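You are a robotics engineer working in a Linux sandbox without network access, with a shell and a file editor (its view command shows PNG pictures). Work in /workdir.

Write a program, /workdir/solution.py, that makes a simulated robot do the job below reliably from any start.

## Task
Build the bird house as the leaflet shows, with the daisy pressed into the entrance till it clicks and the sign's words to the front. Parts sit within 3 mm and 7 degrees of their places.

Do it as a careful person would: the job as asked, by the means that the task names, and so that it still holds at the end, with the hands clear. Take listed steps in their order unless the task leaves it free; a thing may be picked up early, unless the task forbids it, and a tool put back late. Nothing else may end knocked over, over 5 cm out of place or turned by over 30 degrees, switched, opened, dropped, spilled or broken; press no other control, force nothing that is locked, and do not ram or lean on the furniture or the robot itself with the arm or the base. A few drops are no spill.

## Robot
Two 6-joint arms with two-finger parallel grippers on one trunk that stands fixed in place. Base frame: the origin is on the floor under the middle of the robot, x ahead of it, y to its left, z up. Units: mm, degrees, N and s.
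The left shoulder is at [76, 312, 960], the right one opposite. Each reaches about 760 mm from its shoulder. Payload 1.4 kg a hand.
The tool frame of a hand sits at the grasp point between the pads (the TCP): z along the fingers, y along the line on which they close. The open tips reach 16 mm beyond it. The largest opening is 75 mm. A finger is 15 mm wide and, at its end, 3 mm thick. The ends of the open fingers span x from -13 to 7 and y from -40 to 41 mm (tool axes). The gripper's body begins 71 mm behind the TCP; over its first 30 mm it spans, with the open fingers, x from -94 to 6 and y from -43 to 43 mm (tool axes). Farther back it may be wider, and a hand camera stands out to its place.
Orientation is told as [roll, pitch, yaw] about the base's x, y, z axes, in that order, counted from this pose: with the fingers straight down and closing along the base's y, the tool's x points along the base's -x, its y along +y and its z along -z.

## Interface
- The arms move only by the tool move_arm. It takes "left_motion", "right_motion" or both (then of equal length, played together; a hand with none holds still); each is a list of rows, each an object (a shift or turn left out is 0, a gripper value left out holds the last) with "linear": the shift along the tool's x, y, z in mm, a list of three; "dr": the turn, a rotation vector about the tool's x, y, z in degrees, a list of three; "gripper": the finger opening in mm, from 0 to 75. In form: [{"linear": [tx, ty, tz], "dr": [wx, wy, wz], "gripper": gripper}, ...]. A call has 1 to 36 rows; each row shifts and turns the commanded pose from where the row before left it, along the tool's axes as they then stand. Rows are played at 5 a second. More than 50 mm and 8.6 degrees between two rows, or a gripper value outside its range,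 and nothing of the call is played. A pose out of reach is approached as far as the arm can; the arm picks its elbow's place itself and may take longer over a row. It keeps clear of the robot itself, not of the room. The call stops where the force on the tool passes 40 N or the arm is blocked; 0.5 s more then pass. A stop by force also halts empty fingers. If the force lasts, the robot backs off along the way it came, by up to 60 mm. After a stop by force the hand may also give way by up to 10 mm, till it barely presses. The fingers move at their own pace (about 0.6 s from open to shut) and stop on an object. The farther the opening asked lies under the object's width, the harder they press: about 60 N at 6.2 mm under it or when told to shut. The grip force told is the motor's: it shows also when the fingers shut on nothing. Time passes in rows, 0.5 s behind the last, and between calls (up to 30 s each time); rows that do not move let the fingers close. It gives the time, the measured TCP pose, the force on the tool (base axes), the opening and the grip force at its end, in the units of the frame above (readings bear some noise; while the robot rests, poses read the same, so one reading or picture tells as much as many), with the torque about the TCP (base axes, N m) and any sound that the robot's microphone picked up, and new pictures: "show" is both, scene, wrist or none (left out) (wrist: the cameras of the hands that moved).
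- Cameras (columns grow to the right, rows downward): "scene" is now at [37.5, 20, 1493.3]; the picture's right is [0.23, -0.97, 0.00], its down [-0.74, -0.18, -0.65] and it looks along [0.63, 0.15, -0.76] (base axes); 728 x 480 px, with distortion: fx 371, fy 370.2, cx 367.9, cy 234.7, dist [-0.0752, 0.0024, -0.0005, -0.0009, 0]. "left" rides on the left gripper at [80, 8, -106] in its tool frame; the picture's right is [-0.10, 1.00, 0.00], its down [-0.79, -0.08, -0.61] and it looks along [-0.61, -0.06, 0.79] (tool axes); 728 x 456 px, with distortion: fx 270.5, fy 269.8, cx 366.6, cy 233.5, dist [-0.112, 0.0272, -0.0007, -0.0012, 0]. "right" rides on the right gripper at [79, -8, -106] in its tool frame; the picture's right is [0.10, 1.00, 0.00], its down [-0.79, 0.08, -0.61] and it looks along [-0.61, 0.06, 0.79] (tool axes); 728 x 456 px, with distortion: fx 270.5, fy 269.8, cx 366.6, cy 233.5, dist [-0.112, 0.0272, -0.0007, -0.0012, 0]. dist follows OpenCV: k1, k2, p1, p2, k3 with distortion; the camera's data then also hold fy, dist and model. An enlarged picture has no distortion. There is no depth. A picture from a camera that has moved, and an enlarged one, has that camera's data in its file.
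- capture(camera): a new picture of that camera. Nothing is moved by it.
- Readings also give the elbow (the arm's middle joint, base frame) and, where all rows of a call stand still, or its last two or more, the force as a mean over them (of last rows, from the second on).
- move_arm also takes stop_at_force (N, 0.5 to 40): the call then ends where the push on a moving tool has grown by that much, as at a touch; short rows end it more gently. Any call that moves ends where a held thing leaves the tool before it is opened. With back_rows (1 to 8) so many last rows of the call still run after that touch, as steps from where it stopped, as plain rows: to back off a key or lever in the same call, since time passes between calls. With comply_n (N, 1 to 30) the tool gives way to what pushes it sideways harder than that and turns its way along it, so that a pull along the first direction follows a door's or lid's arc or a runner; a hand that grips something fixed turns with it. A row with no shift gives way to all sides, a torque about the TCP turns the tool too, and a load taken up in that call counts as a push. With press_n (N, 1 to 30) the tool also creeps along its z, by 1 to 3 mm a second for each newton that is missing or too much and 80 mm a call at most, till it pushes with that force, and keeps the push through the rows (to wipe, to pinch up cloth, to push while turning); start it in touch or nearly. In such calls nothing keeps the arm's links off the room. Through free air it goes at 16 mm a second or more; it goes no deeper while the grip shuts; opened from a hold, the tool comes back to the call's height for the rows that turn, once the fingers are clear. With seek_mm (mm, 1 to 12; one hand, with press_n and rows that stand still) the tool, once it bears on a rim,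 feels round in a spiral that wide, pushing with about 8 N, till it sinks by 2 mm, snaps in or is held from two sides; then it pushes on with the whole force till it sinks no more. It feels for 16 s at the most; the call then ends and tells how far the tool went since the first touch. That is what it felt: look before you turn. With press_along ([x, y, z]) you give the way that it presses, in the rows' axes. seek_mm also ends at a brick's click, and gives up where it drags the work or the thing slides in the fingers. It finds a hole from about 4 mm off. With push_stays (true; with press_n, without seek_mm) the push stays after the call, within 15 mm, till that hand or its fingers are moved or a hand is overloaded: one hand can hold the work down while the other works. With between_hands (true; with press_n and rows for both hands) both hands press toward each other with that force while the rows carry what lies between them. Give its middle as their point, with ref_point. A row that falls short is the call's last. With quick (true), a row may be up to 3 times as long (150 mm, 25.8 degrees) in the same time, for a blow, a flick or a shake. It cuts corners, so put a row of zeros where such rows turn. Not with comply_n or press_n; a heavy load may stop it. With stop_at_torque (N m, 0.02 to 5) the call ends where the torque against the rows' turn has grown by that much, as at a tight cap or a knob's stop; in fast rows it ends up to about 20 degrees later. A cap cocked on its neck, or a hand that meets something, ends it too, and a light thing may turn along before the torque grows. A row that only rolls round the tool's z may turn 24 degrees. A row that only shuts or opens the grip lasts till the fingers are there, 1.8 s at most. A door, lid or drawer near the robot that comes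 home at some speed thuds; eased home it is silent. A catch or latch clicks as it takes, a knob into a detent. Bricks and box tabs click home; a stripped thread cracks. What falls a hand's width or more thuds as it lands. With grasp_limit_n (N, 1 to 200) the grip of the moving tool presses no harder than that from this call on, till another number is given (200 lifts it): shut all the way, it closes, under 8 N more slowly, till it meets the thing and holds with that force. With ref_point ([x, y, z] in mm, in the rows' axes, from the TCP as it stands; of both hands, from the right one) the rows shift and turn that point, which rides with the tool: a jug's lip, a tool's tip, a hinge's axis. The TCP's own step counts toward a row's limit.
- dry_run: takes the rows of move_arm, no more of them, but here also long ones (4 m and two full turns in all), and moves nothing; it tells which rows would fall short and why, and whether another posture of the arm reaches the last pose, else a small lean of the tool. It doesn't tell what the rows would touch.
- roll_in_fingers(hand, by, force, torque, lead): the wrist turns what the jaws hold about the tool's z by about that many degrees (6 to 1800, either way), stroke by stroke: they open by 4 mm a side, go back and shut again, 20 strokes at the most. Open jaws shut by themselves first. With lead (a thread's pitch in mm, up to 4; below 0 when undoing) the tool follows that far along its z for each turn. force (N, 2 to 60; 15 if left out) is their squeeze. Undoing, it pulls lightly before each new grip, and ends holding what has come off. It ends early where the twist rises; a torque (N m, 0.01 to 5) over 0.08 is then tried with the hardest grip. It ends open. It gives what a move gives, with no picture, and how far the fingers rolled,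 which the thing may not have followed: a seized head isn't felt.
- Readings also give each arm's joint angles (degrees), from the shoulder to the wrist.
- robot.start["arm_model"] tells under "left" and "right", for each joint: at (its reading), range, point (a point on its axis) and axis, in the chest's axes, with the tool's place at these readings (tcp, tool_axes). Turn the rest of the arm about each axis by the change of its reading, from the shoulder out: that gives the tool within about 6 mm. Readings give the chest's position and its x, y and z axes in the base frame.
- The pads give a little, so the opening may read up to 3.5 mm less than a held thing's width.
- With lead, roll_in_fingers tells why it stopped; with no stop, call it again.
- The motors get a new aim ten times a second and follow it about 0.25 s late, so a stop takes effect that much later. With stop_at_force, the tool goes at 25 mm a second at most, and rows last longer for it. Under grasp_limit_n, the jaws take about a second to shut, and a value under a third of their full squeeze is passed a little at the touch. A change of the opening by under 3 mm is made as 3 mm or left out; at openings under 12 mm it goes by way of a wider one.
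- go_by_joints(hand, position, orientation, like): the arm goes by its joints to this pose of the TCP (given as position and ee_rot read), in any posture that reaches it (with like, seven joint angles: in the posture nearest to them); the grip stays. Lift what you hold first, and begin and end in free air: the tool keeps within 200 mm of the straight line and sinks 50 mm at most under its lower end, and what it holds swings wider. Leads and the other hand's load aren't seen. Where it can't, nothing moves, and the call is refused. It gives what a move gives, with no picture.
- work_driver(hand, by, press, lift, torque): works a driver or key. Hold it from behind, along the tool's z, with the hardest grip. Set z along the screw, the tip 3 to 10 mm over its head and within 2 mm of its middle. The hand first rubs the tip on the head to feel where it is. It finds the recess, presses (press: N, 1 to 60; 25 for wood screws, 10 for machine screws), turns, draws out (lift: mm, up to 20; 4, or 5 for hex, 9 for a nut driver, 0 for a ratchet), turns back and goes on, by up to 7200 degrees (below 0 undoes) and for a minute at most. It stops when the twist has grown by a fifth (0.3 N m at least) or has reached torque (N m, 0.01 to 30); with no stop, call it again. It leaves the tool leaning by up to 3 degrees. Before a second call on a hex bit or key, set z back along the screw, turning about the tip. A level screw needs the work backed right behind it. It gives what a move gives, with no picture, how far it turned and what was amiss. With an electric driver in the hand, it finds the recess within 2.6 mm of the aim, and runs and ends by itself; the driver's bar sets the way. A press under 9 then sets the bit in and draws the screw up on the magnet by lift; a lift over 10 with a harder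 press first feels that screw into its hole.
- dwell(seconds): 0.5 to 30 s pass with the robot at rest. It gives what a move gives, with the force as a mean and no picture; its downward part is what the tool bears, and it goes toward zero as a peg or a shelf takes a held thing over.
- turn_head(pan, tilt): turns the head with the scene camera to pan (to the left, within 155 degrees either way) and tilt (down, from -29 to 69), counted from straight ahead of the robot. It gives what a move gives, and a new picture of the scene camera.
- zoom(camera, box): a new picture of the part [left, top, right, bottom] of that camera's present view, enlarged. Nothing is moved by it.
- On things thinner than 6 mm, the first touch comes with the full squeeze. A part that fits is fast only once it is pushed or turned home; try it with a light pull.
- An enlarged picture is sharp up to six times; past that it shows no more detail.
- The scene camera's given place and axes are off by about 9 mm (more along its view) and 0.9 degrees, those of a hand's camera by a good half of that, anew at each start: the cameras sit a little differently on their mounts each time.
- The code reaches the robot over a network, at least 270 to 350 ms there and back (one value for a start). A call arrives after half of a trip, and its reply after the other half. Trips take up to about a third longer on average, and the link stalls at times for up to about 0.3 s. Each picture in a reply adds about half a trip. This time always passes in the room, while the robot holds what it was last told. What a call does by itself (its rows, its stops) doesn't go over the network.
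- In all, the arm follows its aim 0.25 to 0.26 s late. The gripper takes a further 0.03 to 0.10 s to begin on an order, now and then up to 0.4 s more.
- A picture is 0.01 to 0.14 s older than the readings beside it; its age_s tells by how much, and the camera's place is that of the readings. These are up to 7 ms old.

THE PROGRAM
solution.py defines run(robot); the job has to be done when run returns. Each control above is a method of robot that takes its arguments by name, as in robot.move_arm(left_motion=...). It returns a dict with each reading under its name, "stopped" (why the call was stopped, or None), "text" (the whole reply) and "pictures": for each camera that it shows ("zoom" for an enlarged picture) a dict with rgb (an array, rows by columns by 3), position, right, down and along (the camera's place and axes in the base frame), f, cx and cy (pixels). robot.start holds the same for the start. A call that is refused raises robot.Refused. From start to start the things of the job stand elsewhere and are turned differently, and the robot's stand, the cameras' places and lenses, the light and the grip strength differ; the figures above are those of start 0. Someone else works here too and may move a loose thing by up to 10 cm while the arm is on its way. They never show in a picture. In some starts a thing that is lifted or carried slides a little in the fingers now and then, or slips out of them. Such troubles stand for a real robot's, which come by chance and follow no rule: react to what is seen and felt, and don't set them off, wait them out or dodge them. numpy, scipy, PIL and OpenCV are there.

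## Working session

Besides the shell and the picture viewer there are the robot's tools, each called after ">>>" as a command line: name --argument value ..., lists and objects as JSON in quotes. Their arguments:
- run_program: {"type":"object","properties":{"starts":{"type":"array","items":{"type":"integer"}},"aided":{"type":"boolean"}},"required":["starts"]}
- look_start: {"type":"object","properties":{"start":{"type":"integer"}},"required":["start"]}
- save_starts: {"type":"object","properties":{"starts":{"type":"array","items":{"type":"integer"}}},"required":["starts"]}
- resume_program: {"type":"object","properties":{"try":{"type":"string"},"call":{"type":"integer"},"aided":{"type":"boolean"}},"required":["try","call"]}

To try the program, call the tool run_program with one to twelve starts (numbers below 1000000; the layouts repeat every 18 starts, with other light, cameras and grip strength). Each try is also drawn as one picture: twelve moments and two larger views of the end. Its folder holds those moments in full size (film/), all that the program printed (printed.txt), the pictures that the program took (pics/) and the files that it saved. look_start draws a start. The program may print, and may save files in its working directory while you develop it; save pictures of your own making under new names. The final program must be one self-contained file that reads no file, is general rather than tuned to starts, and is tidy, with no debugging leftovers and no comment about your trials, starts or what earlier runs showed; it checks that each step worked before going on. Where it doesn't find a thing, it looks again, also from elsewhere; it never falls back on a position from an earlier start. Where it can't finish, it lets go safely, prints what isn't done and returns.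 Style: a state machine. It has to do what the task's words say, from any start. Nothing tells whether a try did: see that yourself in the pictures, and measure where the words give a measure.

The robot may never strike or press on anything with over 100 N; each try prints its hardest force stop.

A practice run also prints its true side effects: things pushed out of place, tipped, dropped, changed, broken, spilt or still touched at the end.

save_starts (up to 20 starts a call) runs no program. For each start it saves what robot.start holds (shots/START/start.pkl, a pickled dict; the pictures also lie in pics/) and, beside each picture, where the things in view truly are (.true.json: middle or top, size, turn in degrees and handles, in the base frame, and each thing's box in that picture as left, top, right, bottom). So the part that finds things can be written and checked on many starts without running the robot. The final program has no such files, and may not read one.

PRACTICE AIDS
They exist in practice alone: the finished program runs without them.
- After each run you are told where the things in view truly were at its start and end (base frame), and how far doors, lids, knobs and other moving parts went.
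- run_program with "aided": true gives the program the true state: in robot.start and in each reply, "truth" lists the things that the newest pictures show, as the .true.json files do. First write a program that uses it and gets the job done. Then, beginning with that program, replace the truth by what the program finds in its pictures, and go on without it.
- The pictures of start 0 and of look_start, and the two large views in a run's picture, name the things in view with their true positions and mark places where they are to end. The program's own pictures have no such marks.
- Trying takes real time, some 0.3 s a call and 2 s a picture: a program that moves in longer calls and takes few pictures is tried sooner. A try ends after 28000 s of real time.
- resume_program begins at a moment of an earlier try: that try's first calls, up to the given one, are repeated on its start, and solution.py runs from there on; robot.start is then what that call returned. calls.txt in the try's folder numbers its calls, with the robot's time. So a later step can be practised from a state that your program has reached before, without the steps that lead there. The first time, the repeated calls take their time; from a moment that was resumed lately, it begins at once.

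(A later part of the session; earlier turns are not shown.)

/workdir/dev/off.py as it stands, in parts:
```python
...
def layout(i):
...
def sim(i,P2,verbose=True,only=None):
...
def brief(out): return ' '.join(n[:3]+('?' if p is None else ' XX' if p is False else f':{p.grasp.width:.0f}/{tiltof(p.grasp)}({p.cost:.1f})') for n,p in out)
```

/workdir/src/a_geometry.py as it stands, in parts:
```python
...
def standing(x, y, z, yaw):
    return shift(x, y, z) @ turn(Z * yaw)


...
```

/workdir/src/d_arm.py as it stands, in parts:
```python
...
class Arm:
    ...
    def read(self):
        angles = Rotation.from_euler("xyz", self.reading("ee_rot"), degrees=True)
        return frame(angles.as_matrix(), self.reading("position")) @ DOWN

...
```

```bash
cd /workdir && cat > dev/t1.py <<'E'
exec(open('/workdir/dev/off.py').read())
for i in range(int(sys.argv[1]),18,2):
    P,BL,BR,parts=layout(i);mid=(BL[:3,3]+BR[:3,3])/2
    x=np.clip(430,mid[0]-70,mid[0]+80)
    print(f'{i:2d}',mid[:2].round(),round(x),brief(sim(i,standing(x,mid[1],766,-90)))[45:],flush=True)
E
export OMP_NUM_THREADS=1; python3 dev/t1.py 0 > /tmp/a.txt & python3 dev/t1.py 1 > /tmp/b.txt; wait; cat /tmp/a.txt /tmp/b.txt | sort -n
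```

```text
 0 [485.  46.] 430 pos:20/30(0.5) sid:4/30(1.1) sid:4/30(0.8) pla:71/30(2.9) ent:71/30(2.7) dai:30/-20(3.9) sig:48/50(2.4) fen:64/40(1.7) fen:5/40(1.5) roo:14/40(1.0) bir:53/40(2.2)
 1 [404.  55.] 430 pos:20/30(0.6) sid:4/30(1.1) sid:4/30(0.8) pla:71/30(2.8) ent:4/30(1.5) dai:30/-20(2.8) sig:48/50(2.7) fen XX fen:5/40(1.7) roo:14/40(1.0) bir XX
 2 [533. 101.] 463 pos:20/30(0.5) sid:4/30(1.2) sid:4/30(0.9) pla:71/40(3.1) ent:71/30(2.8) dai:30/-20(3.5) sig:48/50(2.6) fen:64/40(1.8) fen:5/40(1.2) roo:14/50(1.7) bir XX
 3 [340.  19.] 420 pos:20/20(0.7) sid:4/30(1.1) sid:4/30(0.8) pla:71/30(2.9) ent:4/30(1.1) dai:30/-20(2.9) sig:6/10(1.8) fen XX fen:5/40(1.9) roo:14/30(0.8) bir:53/30(2.0)
 4 [399.  21.] 430 pos:20/30(0.6) sid:4/30(1.2) sid:4/30(0.8) pla:71/40(2.9) ent:4/30(1.5) dai:30/-20(2.9) sig:6/10(2.3) fen XX fen:5/40(2.4) roo:14/30(0.8) bir:53/40(2.1)
 5 [443.  95.] 430 pos:20/30(0.5) sid:4/20(1.1) sid:4/30(0.7) pla:71/30(2.7) ent:71/30(2.6) dai:30/-20(3.4) sig:48/50(2.7) fen XX fen:5/40(1.2) roo:14/50(1.4) bir:53/50(2.6)
 6 [348.  -3.] 428 pos:20/30(0.7) sid:4/30(1.2) sid:4/30(1.0) pla:71/40(3.0) ent:4/30(1.1) dai:30/-20(2.9) sig:6/10(2.0) fen XX fen:5/-30(4.8) roo:14/30(0.8) bir:53/30(1.9)
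 7 [493. -50.] 430 pos:20/30(0.6) sid XX sid:4/30(1.1) pla:71/50(3.4) ent:71/40(3.0) dai:30/-20(2.8) sig:6/10(1.9) fen:64/40(1.7) fen:5/40(1.4) roo:14/30(0.7) bir XX
 8 [548.  57.] 478 pos:20/30(0.6) sid:4/30(1.7) sid:4/30(1.1) pla:71/40(3.2) ent:71/40(3.0) dai:30/-20(2.9) sig:48/50(2.4) fen:64/40(1.7) fen:64/40(1.4) roo:14/50(1.5) bir XX
 9 [490.  -4.] 430 pos:20/20(0.6) sid:4/30(1.3) sid:4/30(1.0) pla:71/40(3.1) ent:71/30(2.9) dai:30/-20(2.8) sig:6/10(1.7) fen:64/40(1.8) fen:64/40(1.7) roo:14/30(0.8) bir:14/40(1.5)
10 [496.  59.] 430 pos:20/30(0.5) sid:4/30(1.0) sid:4/30(0.8) pla:71/30(2.9) ent:71/30(2.7) dai:30/-20(3.4) sig:48/50(2.4) fen:64/40(1.7) fen:5/40(1.5) roo:14/40(1.1) bir:53/40(2.5)
11 [535.  -8.] 465 pos:20/30(0.6) sid XX sid:4/30(1.3) pla:71/50(3.4) ent:71/40(3.1) dai:30/-20(3.4) sig:48/50(2.3) fen:64/40(1.6) fen:64/40(1.5) roo:14/40(1.0) bir XX
12 [339.  47.] 419 pos:20/20(0.6) sid:4/30(1.1) sid:4/30(0.7) pla:71/30(2.7) ent:4/30(1.2) dai:30/-20(2.8) sig XX fen XX fen:5/40(4.2) roo:14/30(1.0) bir:14/40(1.5)
13 [386. -51.] 430 0(0.7) sid XX sid:4/30(1.2) pla:71/50(3.4) ent:4/40(1.2) dai:30/-20(2.9) sig:6/10(2.4) fen XX fen:5/40(1.6) roo:14/30(0.6) bir XX
14 [492.   5.] 430 pos:20/30(0.6) sid:4/30(1.2) sid:4/30(0.9) pla:71/40(3.0) ent:71/30(2.8) dai:30/-20(2.8) sig:6/10(1.8) fen:64/40(1.7) fen:64/40(1.6) roo:14/30(0.8) bir:14/40(1.5)
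15 [405.  67.] 430 pos:20/30(0.6) sid:4/30(1.2) sid:4/30(0.7) pla:71/30(2.7) ent:4/30(1.6) dai:30/-20(2.8) sig:48/50(2.7) fen XX fen:5/40(1.4) roo:14/40(1.1) bir XX
16 [387. -53.] 430 0(0.7) sid XX sid:4/30(1.2) pla:71/50(3.4) ent:4/40(1.3) dai:30/-20(2.9) sig:6/10(1.9) fen XX fen:5/40(2.4) roo:14/30(0.6) bir:53/30(1.8)
17 [393.  17.] 430 pos:20/30(0.6) sid:4/30(1.1) sid:4/30(0.8) pla:71/40(3.0) ent:4/30(1.4) dai:30/-20(2.8) sig:48/50(2.6) fen XX fen:5/40(1.8) roo:14/30(0.8) bir:14/40(1.5)
```

```bash
cd /workdir; ls -la . src dev runs; wc -l src/*.py dev/*.py
```

```text
.:
total 72
drwxr-xr-x  8 agent agent  4096 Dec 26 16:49 .
drwxr-xr-x 22 root  root   4096 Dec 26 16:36 ..
drwxr-xr-x  2 agent agent  4096 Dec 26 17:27 dev
drwxr-xr-x  2 agent agent  4096 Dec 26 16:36 pics
drwxr-xr-x 20 agent agent  4096 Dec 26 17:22 runs
drwxr-xr-x 20 agent agent  4096 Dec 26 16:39 shots
-rw-r--r--  1 agent agent 33590 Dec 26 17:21 solution.py
drwxr-xr-x  2 agent agent  4096 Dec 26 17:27 src
drwxr-xr-x  3 agent agent  4096 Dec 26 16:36 start0

dev:
total 23648
drwxr-xr-x 2 agent agent    4096 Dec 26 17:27 .
drwxr-xr-x 8 agent agent    4096 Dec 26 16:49 ..
-rw-r--r-- 1 agent agent     895 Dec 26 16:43 base.py
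-rw-r--r-- 1 agent agent    1983 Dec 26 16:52 cal.py
-rw-r--r-- 1 agent agent    2462 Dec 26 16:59 cal2.py
-rw-r--r-- 1 agent agent    2492 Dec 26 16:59 cal3.py
-rw-r--r-- 1 agent agent    1459 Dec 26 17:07 dv.py
-rw-r--r-- 1 agent agent    1850 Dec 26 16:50 ex.py
-rw-r--r-- 1 agent agent    1322 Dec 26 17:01 ex2.py
-rw-r--r-- 1 agent agent    4174 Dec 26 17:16 ex3.py
-rw-r--r-- 1 agent agent     532 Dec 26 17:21 ex4.py
-rw-r--r-- 1 agent agent    1104 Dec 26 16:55 fing.py
-rw-r--r-- 1 agent agent    1974 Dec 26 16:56 fing2.py
-rw-r--r-- 1 agent agent    1388 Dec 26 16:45 kin.py
-rw-r--r-- 1 agent agent    2290 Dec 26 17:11 meas.py
-rw-r--r-- 1 agent agent    2308 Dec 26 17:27 off.py
-rw-r--r-- 1 agent agent    1532 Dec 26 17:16 spy.py
-rw-r--r-- 1 agent agent 3285691 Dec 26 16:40 starts0.png
-rw-r--r-- 1 agent agent 3262698 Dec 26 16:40 starts1.png
-rw-r--r-- 1 agent agent 3111056 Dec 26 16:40 starts2.png
-rw-r--r-- 1 agent agent     276 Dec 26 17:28 t1.py
-rw-r--r-- 1 agent agent 4890434 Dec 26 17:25 v.png
-rw-r--r-- 1 agent agent 2968791 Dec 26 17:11 v2.png
-rw-r--r-- 1 agent agent 3090813 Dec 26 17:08 v3.png
-rw-r--r-- 1 agent agent 3516728 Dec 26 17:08 v4.png

runs:
total 80
drwxr-xr-x 20 agent agent 4096 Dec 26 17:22 .
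drwxr-xr-x  8 agent agent 4096 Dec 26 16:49 ..
drwxr-xr-x  4 agent agent 4096 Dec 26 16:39 002_start0
drwxr-xr-x  4 agent agent 4096 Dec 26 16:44 003_start0
drwxr-xr-x  4 agent agent 4096 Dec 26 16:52 004_start0
drwxr-xr-x  4 agent agent 4096 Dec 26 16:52 004_start4
drwxr-xr-x  4 agent agent 4096 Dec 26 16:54 005_start3
drwxr-xr-x  4 agent agent 4096 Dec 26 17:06 006_start3
drwxr-xr-x  4 agent agent 4096 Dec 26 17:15 007_start2
drwxr-xr-x  4 agent agent 4096 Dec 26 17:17 008_start2
drwxr-xr-x  4 agent agent 4096 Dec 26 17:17 008_start20
drwxr-xr-x  4 agent agent 4096 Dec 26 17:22 009_start0
drwxr-xr-x  4 agent agent 4096 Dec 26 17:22 009_start1
drwxr-xr-x  4 agent agent 4096 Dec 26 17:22 009_start2
drwxr-xr-x  4 agent agent 4096 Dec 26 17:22 009_start3
drwxr-xr-x  4 agent agent 4096 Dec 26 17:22 009_start4
drwxr-xr-x  4 agent agent 4096 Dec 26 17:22 009_start5
drwxr-xr-x  4 agent agent 4096 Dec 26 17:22 009_start6
drwxr-xr-x  4 agent agent 4096 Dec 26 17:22 009_start7
drwxr-xr-x  4 agent agent 4096 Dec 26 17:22 009_start8

src:
total 60
drwxr-xr-x 2 agent agent  4096 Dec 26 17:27 .
drwxr-xr-x 8 agent agent  4096 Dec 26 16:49 ..
-rw-r--r-- 1 agent agent  7273 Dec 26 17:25 a_geometry.py
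-rw-r--r-- 1 agent agent  9649 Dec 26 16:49 b_vision.py
-rw-r--r-- 1 agent agent  6869 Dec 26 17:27 c_parts.py
-rw-r--r-- 1 agent agent 12653 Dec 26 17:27 d_arm.py
-rw-r--r-- 1 agent agent  7905 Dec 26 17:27 e_plan.py
  212 src/a_geometry.py
  191 src/b_vision.py
  113 src/c_parts.py
  262 src/d_arm.py
  169 src/e_plan.py
   19 dev/base.py
   39 dev/cal.py
   42 dev/cal2.py
   43 dev/cal3.py
   29 dev/dv.py
   35 dev/ex.py
   24 dev/ex2.py
   67 dev/ex3.py
    9 dev/ex4.py
   22 dev/fing.py
   39 dev/fing2.py
   30 dev/kin.py
   39 dev/meas.py
   39 dev/off.py
   31 dev/spy.py
    5 dev/t1.py
 1459 total
```

```bash
cd /workdir; cat src/a_geometry.py src/b_vision.py
```

```text
import collections
import itertools

import cv2
import numpy as np
from scipy.spatial.transform import Rotation

X, Y, Z = np.eye(3)


# ---------------------------------------------------------------- poses (4 x 4 matrices, mm and degrees)

def frame(rotation=None, place=(0, 0, 0)):
    T = np.eye(4)
    if rotation is not None:
        T[:3, :3] = rotation
    T[:3, 3] = place
    return T


def shift(*v):
    return frame(None, np.ravel(v))


def turn(vector):
    """The pose that turns by a rotation vector."""
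    return frame(cv2.Rodrigues(np.radians(np.asarray(vector, float)))[0])


def standing(x, y, z, yaw):
    return shift(x, y, z) @ turn(Z * yaw)


def inv(T):
    return frame(T[:3, :3].T, -T[:3, :3].T @ T[:3, 3])


def apply(T, points):
    return np.asarray(points, float) @ T[:3, :3].T + T[:3, 3]


def rotvec(T):
    return Rotation.from_matrix(T[:3, :3]).as_rotvec(degrees=True)


def yaw_of(T):
    return np.degrees(np.arctan2(T[1, 0], T[0, 0]))


def wrap(angle, period=360):
    return (angle + period / 2) % period - period / 2


def norm(v):
    return np.linalg.norm(v, axis=-1)


def unit(v):
    return v / np.maximum(norm(v), 1e-9)[..., None]


def nudge(six):
    """The pose of a small shift (first three) and turn (last three)."""
    return shift(six[:3]) @ turn(six[3:])


def offset(A, B):
    """The shift and turn from A to B, in A's axes."""
    D = inv(A) @ B
    return np.r_[D[:3, 3], rotvec(D)]


def between(A, B, share):
    return A @ nudge(offset(A, B) * share)


def about(point, T):
    """The motion T, done about a point."""
    return shift(point) @ T @ shift(-np.asarray(point, float))


DOWN = frame(np.diag([-1.0, 1.0, -1.0]))


def tool_pose(place, yaw=0.0, tilt=0.0):
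    """The fingers point down, tilted about their closing line toward the heading yaw."""
    return standing(*place, yaw) @ turn(-Y * tilt) @ DOWN


# ---------------------------------------------------------------- shapes

def rectangle(w, h, x=0.0, y=0.0):
    return np.array([(-1, -1), (1, -1), (1, 1), (-1, 1)]) * (w / 2, h / 2) + (x, y)


def oval(w, h, x=0.0, y=0.0, corners=32):
    a = np.arange(corners) * 2 * np.pi / corners
    return np.c_[np.cos(a) * w / 2 + x, np.sin(a) * h / 2 + y]


class Prism:
    """An outline (anticlockwise) drawn out along the z of its own pose; one with no depth is a flat mark."""

    def __init__(self, outline, low, high, pose=None):
        self.outline, self.low, self.high = np.asarray(outline, float), low, high
        self.pose = np.eye(4) if pose is None else pose
        self.back = inv(self.pose)

    def edges(self):
        """Rows of start, end and the normals of the two faces that meet there."""
        a = self.outline
        b = np.roll(a, -1, 0)
        n = len(a)
        out = np.c_[unit((b - a)[:, ::-1] * (1, -1)), np.zeros(n)]
        up = np.tile(Z, (n, 1))
        a0, b0, a1, b1 = (np.c_[p, np.full(n, z)] for z in (self.low, self.high) for p in (a, b))
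        rows = [(a1, b1, up, up)] if self.low == self.high else [
            (a1, b1, up, out), (a0, b0, -up, out), (a0, a1, out, np.roll(out, 1, 0))]
        rows = np.concatenate([np.stack(r, 1) for r in rows]) @ self.pose[:3, :3].T
        rows[:, :2] += self.pose[:3, 3]
        return rows

    def depth(self, points):
        """Roughly the distance of points from the surface, below 0 inside."""
        p = apply(self.back, points)
        a = self.outline
        e = np.roll(a, -1, 0) - a
        d = p[:, None, :2] - a
        t = np.clip((d * e).sum(2) / (e * e).sum(1), 0, 1)
        side = norm(d - t[..., None] * e).min(1) * np.where(self.holds(p[:, :2]), -1, 1)
        end = np.maximum(self.low - p[:, 2], p[:, 2] - self.high)
        return np.hypot(np.maximum(side, 0), np.maximum(end, 0)) + np.minimum(np.maximum(side, end), 0)

    def holds(self, p):
        a, b = self.outline, np.roll(self.outline, -1, 0)
        spans = (a[:, 1] > p[:, 1:]) != (b[:, 1] > p[:, 1:])
        slope = (b[:, 0] - a[:, 0]) / (b[:, 1] - a[:, 1] + 1e-12)
        return (spans & (p[:, :1] < a[:, 0] + (p[:, 1:] - a[:, 1]) * slope)).sum(1) % 2 == 1

    def hides(self, eye, points):
        """Which points it hides from the eye."""
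        eye, p = apply(self.back, eye), apply(self.back, points)
        ray = p - eye
        dz = np.where(np.abs(ray[:, 2]) < 1e-9, 1e-9, ray[:, 2])
        t = np.sort(np.c_[(self.low - eye[2]) / dz, (self.high - eye[2]) / dz], 1).clip(0, 1)
        near, far = (eye[:2] + ray[:, :2] * t[:, k:k + 1] for k in (0, 1))
        a = self.outline
        hit = (t[:, 1] > t[:, 0]) & (np.maximum(near, far) > a.min(0)).all(1)
        hit &= (np.minimum(near, far) < a.max(0)).all(1)
        if hit.any():
            near, way = near[hit], (far - near)[hit]
            e = np.roll(a, -1, 0) - a
            d = a - near[:, None]
            cross = way[:, :1] * e[:, 1] - way[:, 1:] * e[:, 0] + 1e-12
            s = (d[..., 0] * e[:, 1] - d[..., 1] * e[:, 0]) / cross
            u = (d[..., 0] * way[:, 1:] - d[..., 1] * way[:, :1]) / cross
            hit[hit] = ((s >= 0) & (s <= 1) & (u >= 0) & (u <= 1)).any(1) | self.holds(near)
        return hit


def block(w, d, low, high, x=0.0, y=0.0):
    return Prism(rectangle(w, d, x, y), low, high)


UPRIGHT = turn(X * 90)


def slab(outline, thick, y=0.0):
    """An outline in x and z, with its thickness along y."""
    return Prism(outline, -y - thick / 2, -y + thick / 2, UPRIGHT)


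def mark(outline, height, pose=None):
    return Prism(outline, height, height, pose)


class Shape:
    """A rigid thing: solid prisms and flat marks, with points spread along all its edges."""

    def __init__(self, solids, marks=(), spacing=3.0):
        self.solids = list(solids)
        rows = np.concatenate([p.edges() for p in self.solids + list(marks)])
        lengths = norm(rows[:, 1] - rows[:, 0])
        counts = np.maximum(1, np.round(lengths / spacing)).astype(int)
        edge = np.repeat(np.arange(len(rows)), counts)
        share = np.concatenate([(np.arange(n) + 0.5) / n for n in counts])
        a, b, n1, n2 = rows[edge].transpose(1, 0, 2)
        points = a + (b - a) * share[:, None]
        keep = np.ones(len(points), bool)
        for solid in self.solids:
            keep &= solid.depth(points + 0.05 * (n1 + n2)) > 0
        self.points, self.along = points[keep], unit(b - a)[keep]
        self.normals = np.stack([n1, n2], 1)[keep]
        self.share = (lengths / counts / spacing)[edge][keep].clip(0, 1)
        bend = (n1 * n2).sum(1)[keep]
        self.rounded = (bend > 0.85) & (bend < 0.99999)
        self.middle = (self.points.min(0) + self.points.max(0)) / 2
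        self.radius = norm(self.points - self.middle).max()

    def hides(self, pose, eye, points):
        back = inv(pose)
        eye, points = apply(back, eye), apply(back, points)
        hidden = np.zeros(len(points), bool)
        ray = unit(points - eye)
        near = norm(np.cross(ray, self.middle - eye)) < self.radius + 1
        if near.any():
            hidden[near] = np.any([solid.hides(eye, points[near]) for solid in self.solids], 0)
        return hidden

    def distance(self, pose, points):
        points = apply(inv(pose), points)
        return np.min([solid.depth(points) for solid in self.solids], 0)


# ---------------------------------------------------------------- pictures and fitting shapes to them

class View:
    """One picture with its camera."""

    def __init__(self, picture):
        self.rgb = np.asarray(picture["rgb"])
        self.height, self.width = self.rgb.shape[:2]
        axes = np.array([picture["right"], picture["down"], picture["along"]]).T
        self.pose = frame(Rotation.from_matrix(axes).as_matrix(), picture["position"])
        self.focal = np.array([picture["f"], picture.get("fy", picture["f"])])
        self.centre = np.array([picture["cx"], picture["cy"]])
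        self.dist = np.array(picture.get("dist", [0.0] * 5), float)
        self.layers = {}

    def pixels(self, points):
        """Where points, given in the camera's axes, show."""
        depth = np.maximum(points[..., 2], 1.0)
        x, y = (points[..., 0] / depth).clip(-2.5, 2.5), (points[..., 1] / depth).clip(-2.5, 2.5)
        k1, k2, p1, p2, k3 = self.dist
        r2 = x * x + y * y
        gain = 1 + r2 * (k1 + r2 * (k2 + r2 * k3))
        u = x * gain + 2 * p1 * x * y + p2 * (r2 + 2 * x * x)
        v = y * gain + 2 * p2 * x * y + p1 * (r2 + 2 * y * y)
        return np.stack([u, v], -1) * self.focal + self.centre

    def project(self, points):
        return self.pixels(apply(inv(self.pose), points))

    def rays(self, pixels):
        """The lines of sight through pixels, in the base frame."""
        p = (np.asarray(pixels, float).reshape(-1, 1, 2) - self.centre) / self.focal
        p = cv2.undistortPoints(p, np.eye(3), self.dist)[:, 0]
        return unit(np.c_[p, np.ones(len(p))]) @ self.pose[:3, :3].T

    def on_level(self, pixels, z):
        rays, eye = self.rays(pixels), self.pose[:3, 3]
        return eye + rays * ((z - eye[2]) / rays[:, 2])[:, None]

    def inside(self, pixels, margin=3):
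        return ((pixels > margin) & (pixels < (self.width - 1 - margin, self.height - 1 - margin))).all(-1)

    def tones(self, blur):
        """Log brightness and two colour contrasts, so that an edge looks alike in any light."""
        if blur not in self.layers:
            r, g, b = cv2.split(np.log(cv2.GaussianBlur(self.rgb.astype(np.float32), (0, 0), blur) + 25))
            self.layers[blur] = cv2.merge([(r + g + b) / 3, 2.0 * (g - r), 1.2 * ((r + g) / 2 - b)])
        return self.layers[blur]

    def sample(self, image, pixels):
        shape = pixels.shape[:-1]
        flat = pixels.reshape(-1, 2).astype(np.float32)
        flat = np.pad(flat, ((0, -len(flat) % 512), (0, 0))).reshape(-1, 512, 2)
        values = cv2.remap(image, flat, None, cv2.INTER_LINEAR, borderMode=cv2.BORDER_REPLICATE)
        return values.reshape(-1, *image.shape[2:])[:int(np.prod(shape))].reshape(*shape, *image.shape[2:])


class Outline:
    """The edge points of a shape that a view shows, with the way in which they move in it."""

    def __init__(self, view, shape, pose, cover=(), only=None):
        self.view = view
        local = inv(view.pose) @ pose
        eye = inv(local)[:3, 3]
        sight = unit(eye - shape.points)
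        facing = (shape.normals * sight[:, None]).sum(2)
        keep = (facing.max(1) > 0.02) & ~(shape.rounded & (facing.min(1) > 0))
        keep &= norm(np.cross(sight, shape.along)) > 0.15
        seen = apply(local, shape.points)
        keep &= view.inside(view.pixels(seen)) & (seen[:, 2] > 20)
        if only is not None:
            keep &= only(shape.points)
        index = np.flatnonzero(keep)
        lifted = shape.points[index] + 0.12 * shape.normals[index].sum(1) + 0.3 * sight[index]
        shown = ~shape.hides(np.eye(4), eye, lifted)
        lifted = apply(pose, lifted)
        for other, other_pose in cover:
            shown &= ~other.hides(other_pose, view.pose[:3, 3], lifted)
        index = index[shown]
        self.index, self.points, self.share = index, shape.points[index], shape.share[index]
        self.along = shape.along[index]
        self.place(pose)

    def place(self, pose):
        local = inv(self.view.pose) @ pose
        self.pixels = self.view.pixels(apply(local, self.points))
        self.tangent = unit(self.view.pixels(apply(local, self.points + 0.2 * self.along)) - self.pixels)
        self.normal = self.tangent[:, ::-1] * (1, -1)
        self.local = local

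    def moves(self, pose):
        """How far each point moves across its edge when the shape goes to another pose."""
        pixels = self.view.pixels(apply(inv(self.view.pose) @ pose, self.points))
        return ((pixels - self.pixels) * self.normal).sum(1)

    def profile(self, reach, blur, step=1.0):
        """The strength of an edge at each distance across each point."""
        steps = np.arange(-round(reach / step) - 1, round(reach / step) + 2) * step
        across = self.pixels[:, None] + steps[:, None] * self.normal[:, None]
        image = self.view.tones(blur)
        tones = sum(self.view.sample(image, across + k * blur * self.tangent[:, None]) for k in (-2, 0, 2)) / 3
        strength = norm(tones[:, 2:] - tones[:, :-2]) / (2 * step) * np.hypot(blur, 0.9) * 2.5
        return steps[1:-1], strength * self.view.inside(across[:, 1:-1], 1)

    def match(self, reach, blur):
        """For each point the distance to the likeliest edge, and how clear that edge is (0 to 1)."""
        step = max(0.5, blur / 2)
        steps, strength = self.profile(reach + step, blur, step)
        left, mid, right = strength[:, :-2], strength[:, 1:-1], strength[:, 2:]
        clear = mid ** 2 / (mid ** 2 + FAINT_EDGE ** 2)
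        merit = ((mid >= left) & (mid > right)) * clear * mid ** 0.25 * np.exp(-(steps[1:-1] / reach) ** 2)
        rows, best = np.arange(len(mid)), merit.argmax(1)
        left, mid, right = left[rows, best], mid[rows, best], right[rows, best]
        fine = (0.5 * (left - right) / np.minimum(left - 2 * mid + right, -1e-9)).clip(-1, 1)
        return steps[1:-1][best] + fine * step, clear[rows, best] * (merit[rows, best] > 0)


FAINT_EDGE = 0.07


class Fit:
    """Fits unknowns so that shapes meet the edges in pictures.

    Each item is (view, shape, a function from the unknowns to the shape's pose, what may cover it, which points
    count). The spread tells how far each unknown may lie from zero.
    """

    def __init__(self, items, spread):
        self.items = [tuple(item) + ((), None)[len(item) - 3:] for item in items]
        self.spread = np.array(spread, float)
        self.value = np.zeros(len(self.spread))
        self.support, self.doubt = 0.0, self.spread

    def outlines(self):
        found = [(Outline(view, shape, pose(self.value), cover, only), pose)
                 for view, shape, pose, cover, only in self.items]
        return [(outline, pose) for outline, pose in found if len(outline.points)]

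    def slopes(self, outlines):
        steps = np.diag(np.minimum(self.spread, 1.0) * 0.02)
        return np.concatenate([np.array([outline.moves(pose(self.value + step)) / step.sum() for step in steps]).T
                               for outline, pose in outlines])

    def search(self, trials, blur):
        """Goes to that one of many changes of the unknowns at which most edges are met."""
        outlines = self.outlines()
        if not outlines:
            return self
        pick = slice(None, None, 1 + sum(len(o.points) for o, _ in outlines) // 500)
        moves = np.float32(self.slopes(outlines)[pick]) @ np.float32(trials).T / (blur / 2)
        reach = min(int(np.abs(moves).max()) + 1, 300)
        strength = np.concatenate([o.profile(reach * blur / 2, blur, blur / 2)[1] for o, _ in outlines])[pick]
        share = np.concatenate([o.share for o, _ in outlines])[pick]
        clear = strength / (strength + 3 * FAINT_EDGE)
        clear = (clear - cv2.blur(clear, (21, 1))) * share[:, None]
        columns = (moves + reach + 0.5).astype(int).clip(0, 2 * reach)
        merit = np.take_along_axis(clear, columns, 1).sum(0) / share.sum()
        merit -= 0.002 * (((self.value + trials) / self.spread) ** 2).sum(1)
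        self.value = self.value + trials[merit.argmax()]
        return self

    def refine(self, reaches=(8, 5, 3, 2, 2)):
        for reach in reaches:
            outlines = self.outlines()
            if not outlines:
                self.support = 0.0
                return self
            blur = 0.8 if reach < 4 else 1.4 if reach < 10 else 2.4
            gap, clear = np.concatenate([o.match(reach, blur) for o, _ in outlines], 1)
            share = np.concatenate([o.share for o, _ in outlines])
            slopes = self.slopes(outlines)
            change = np.zeros(len(self.value))
            for scale in reach * np.array([1.0, 0.6, 0.4, 0.3, 0.3]):
                rest = gap - slopes @ change
                weight = share * clear / (1 + (rest / scale) ** 2) ** 2 / (2 * scale) ** 2
                normal = slopes.T @ (slopes * weight[:, None]) + np.diag(self.spread ** -2)
                change = np.linalg.solve(normal, slopes.T @ (weight * gap) - self.value / self.spread ** 2)
            self.value = self.value + change
            met = share * clear * (np.abs(gap - slopes @ change) < 1.0)
            self.support, self.count = met.sum() / share.sum(), met.sum()
            self.doubt = np.sqrt(np.diag(np.linalg.inv(normal)))
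        return self


def grid(*axes):
    """All combinations of values; each axis is (half its range, its step), or None for zero alone."""
    ranges = [[0.0] if axis is None else np.arange(-round(axis[0] / axis[1]), round(axis[0] / axis[1]) + 1) * axis[1]
              for axis in axes]
    return np.stack(np.meshgrid(*ranges, indexing="ij"), -1).reshape(-1, len(axes))
```

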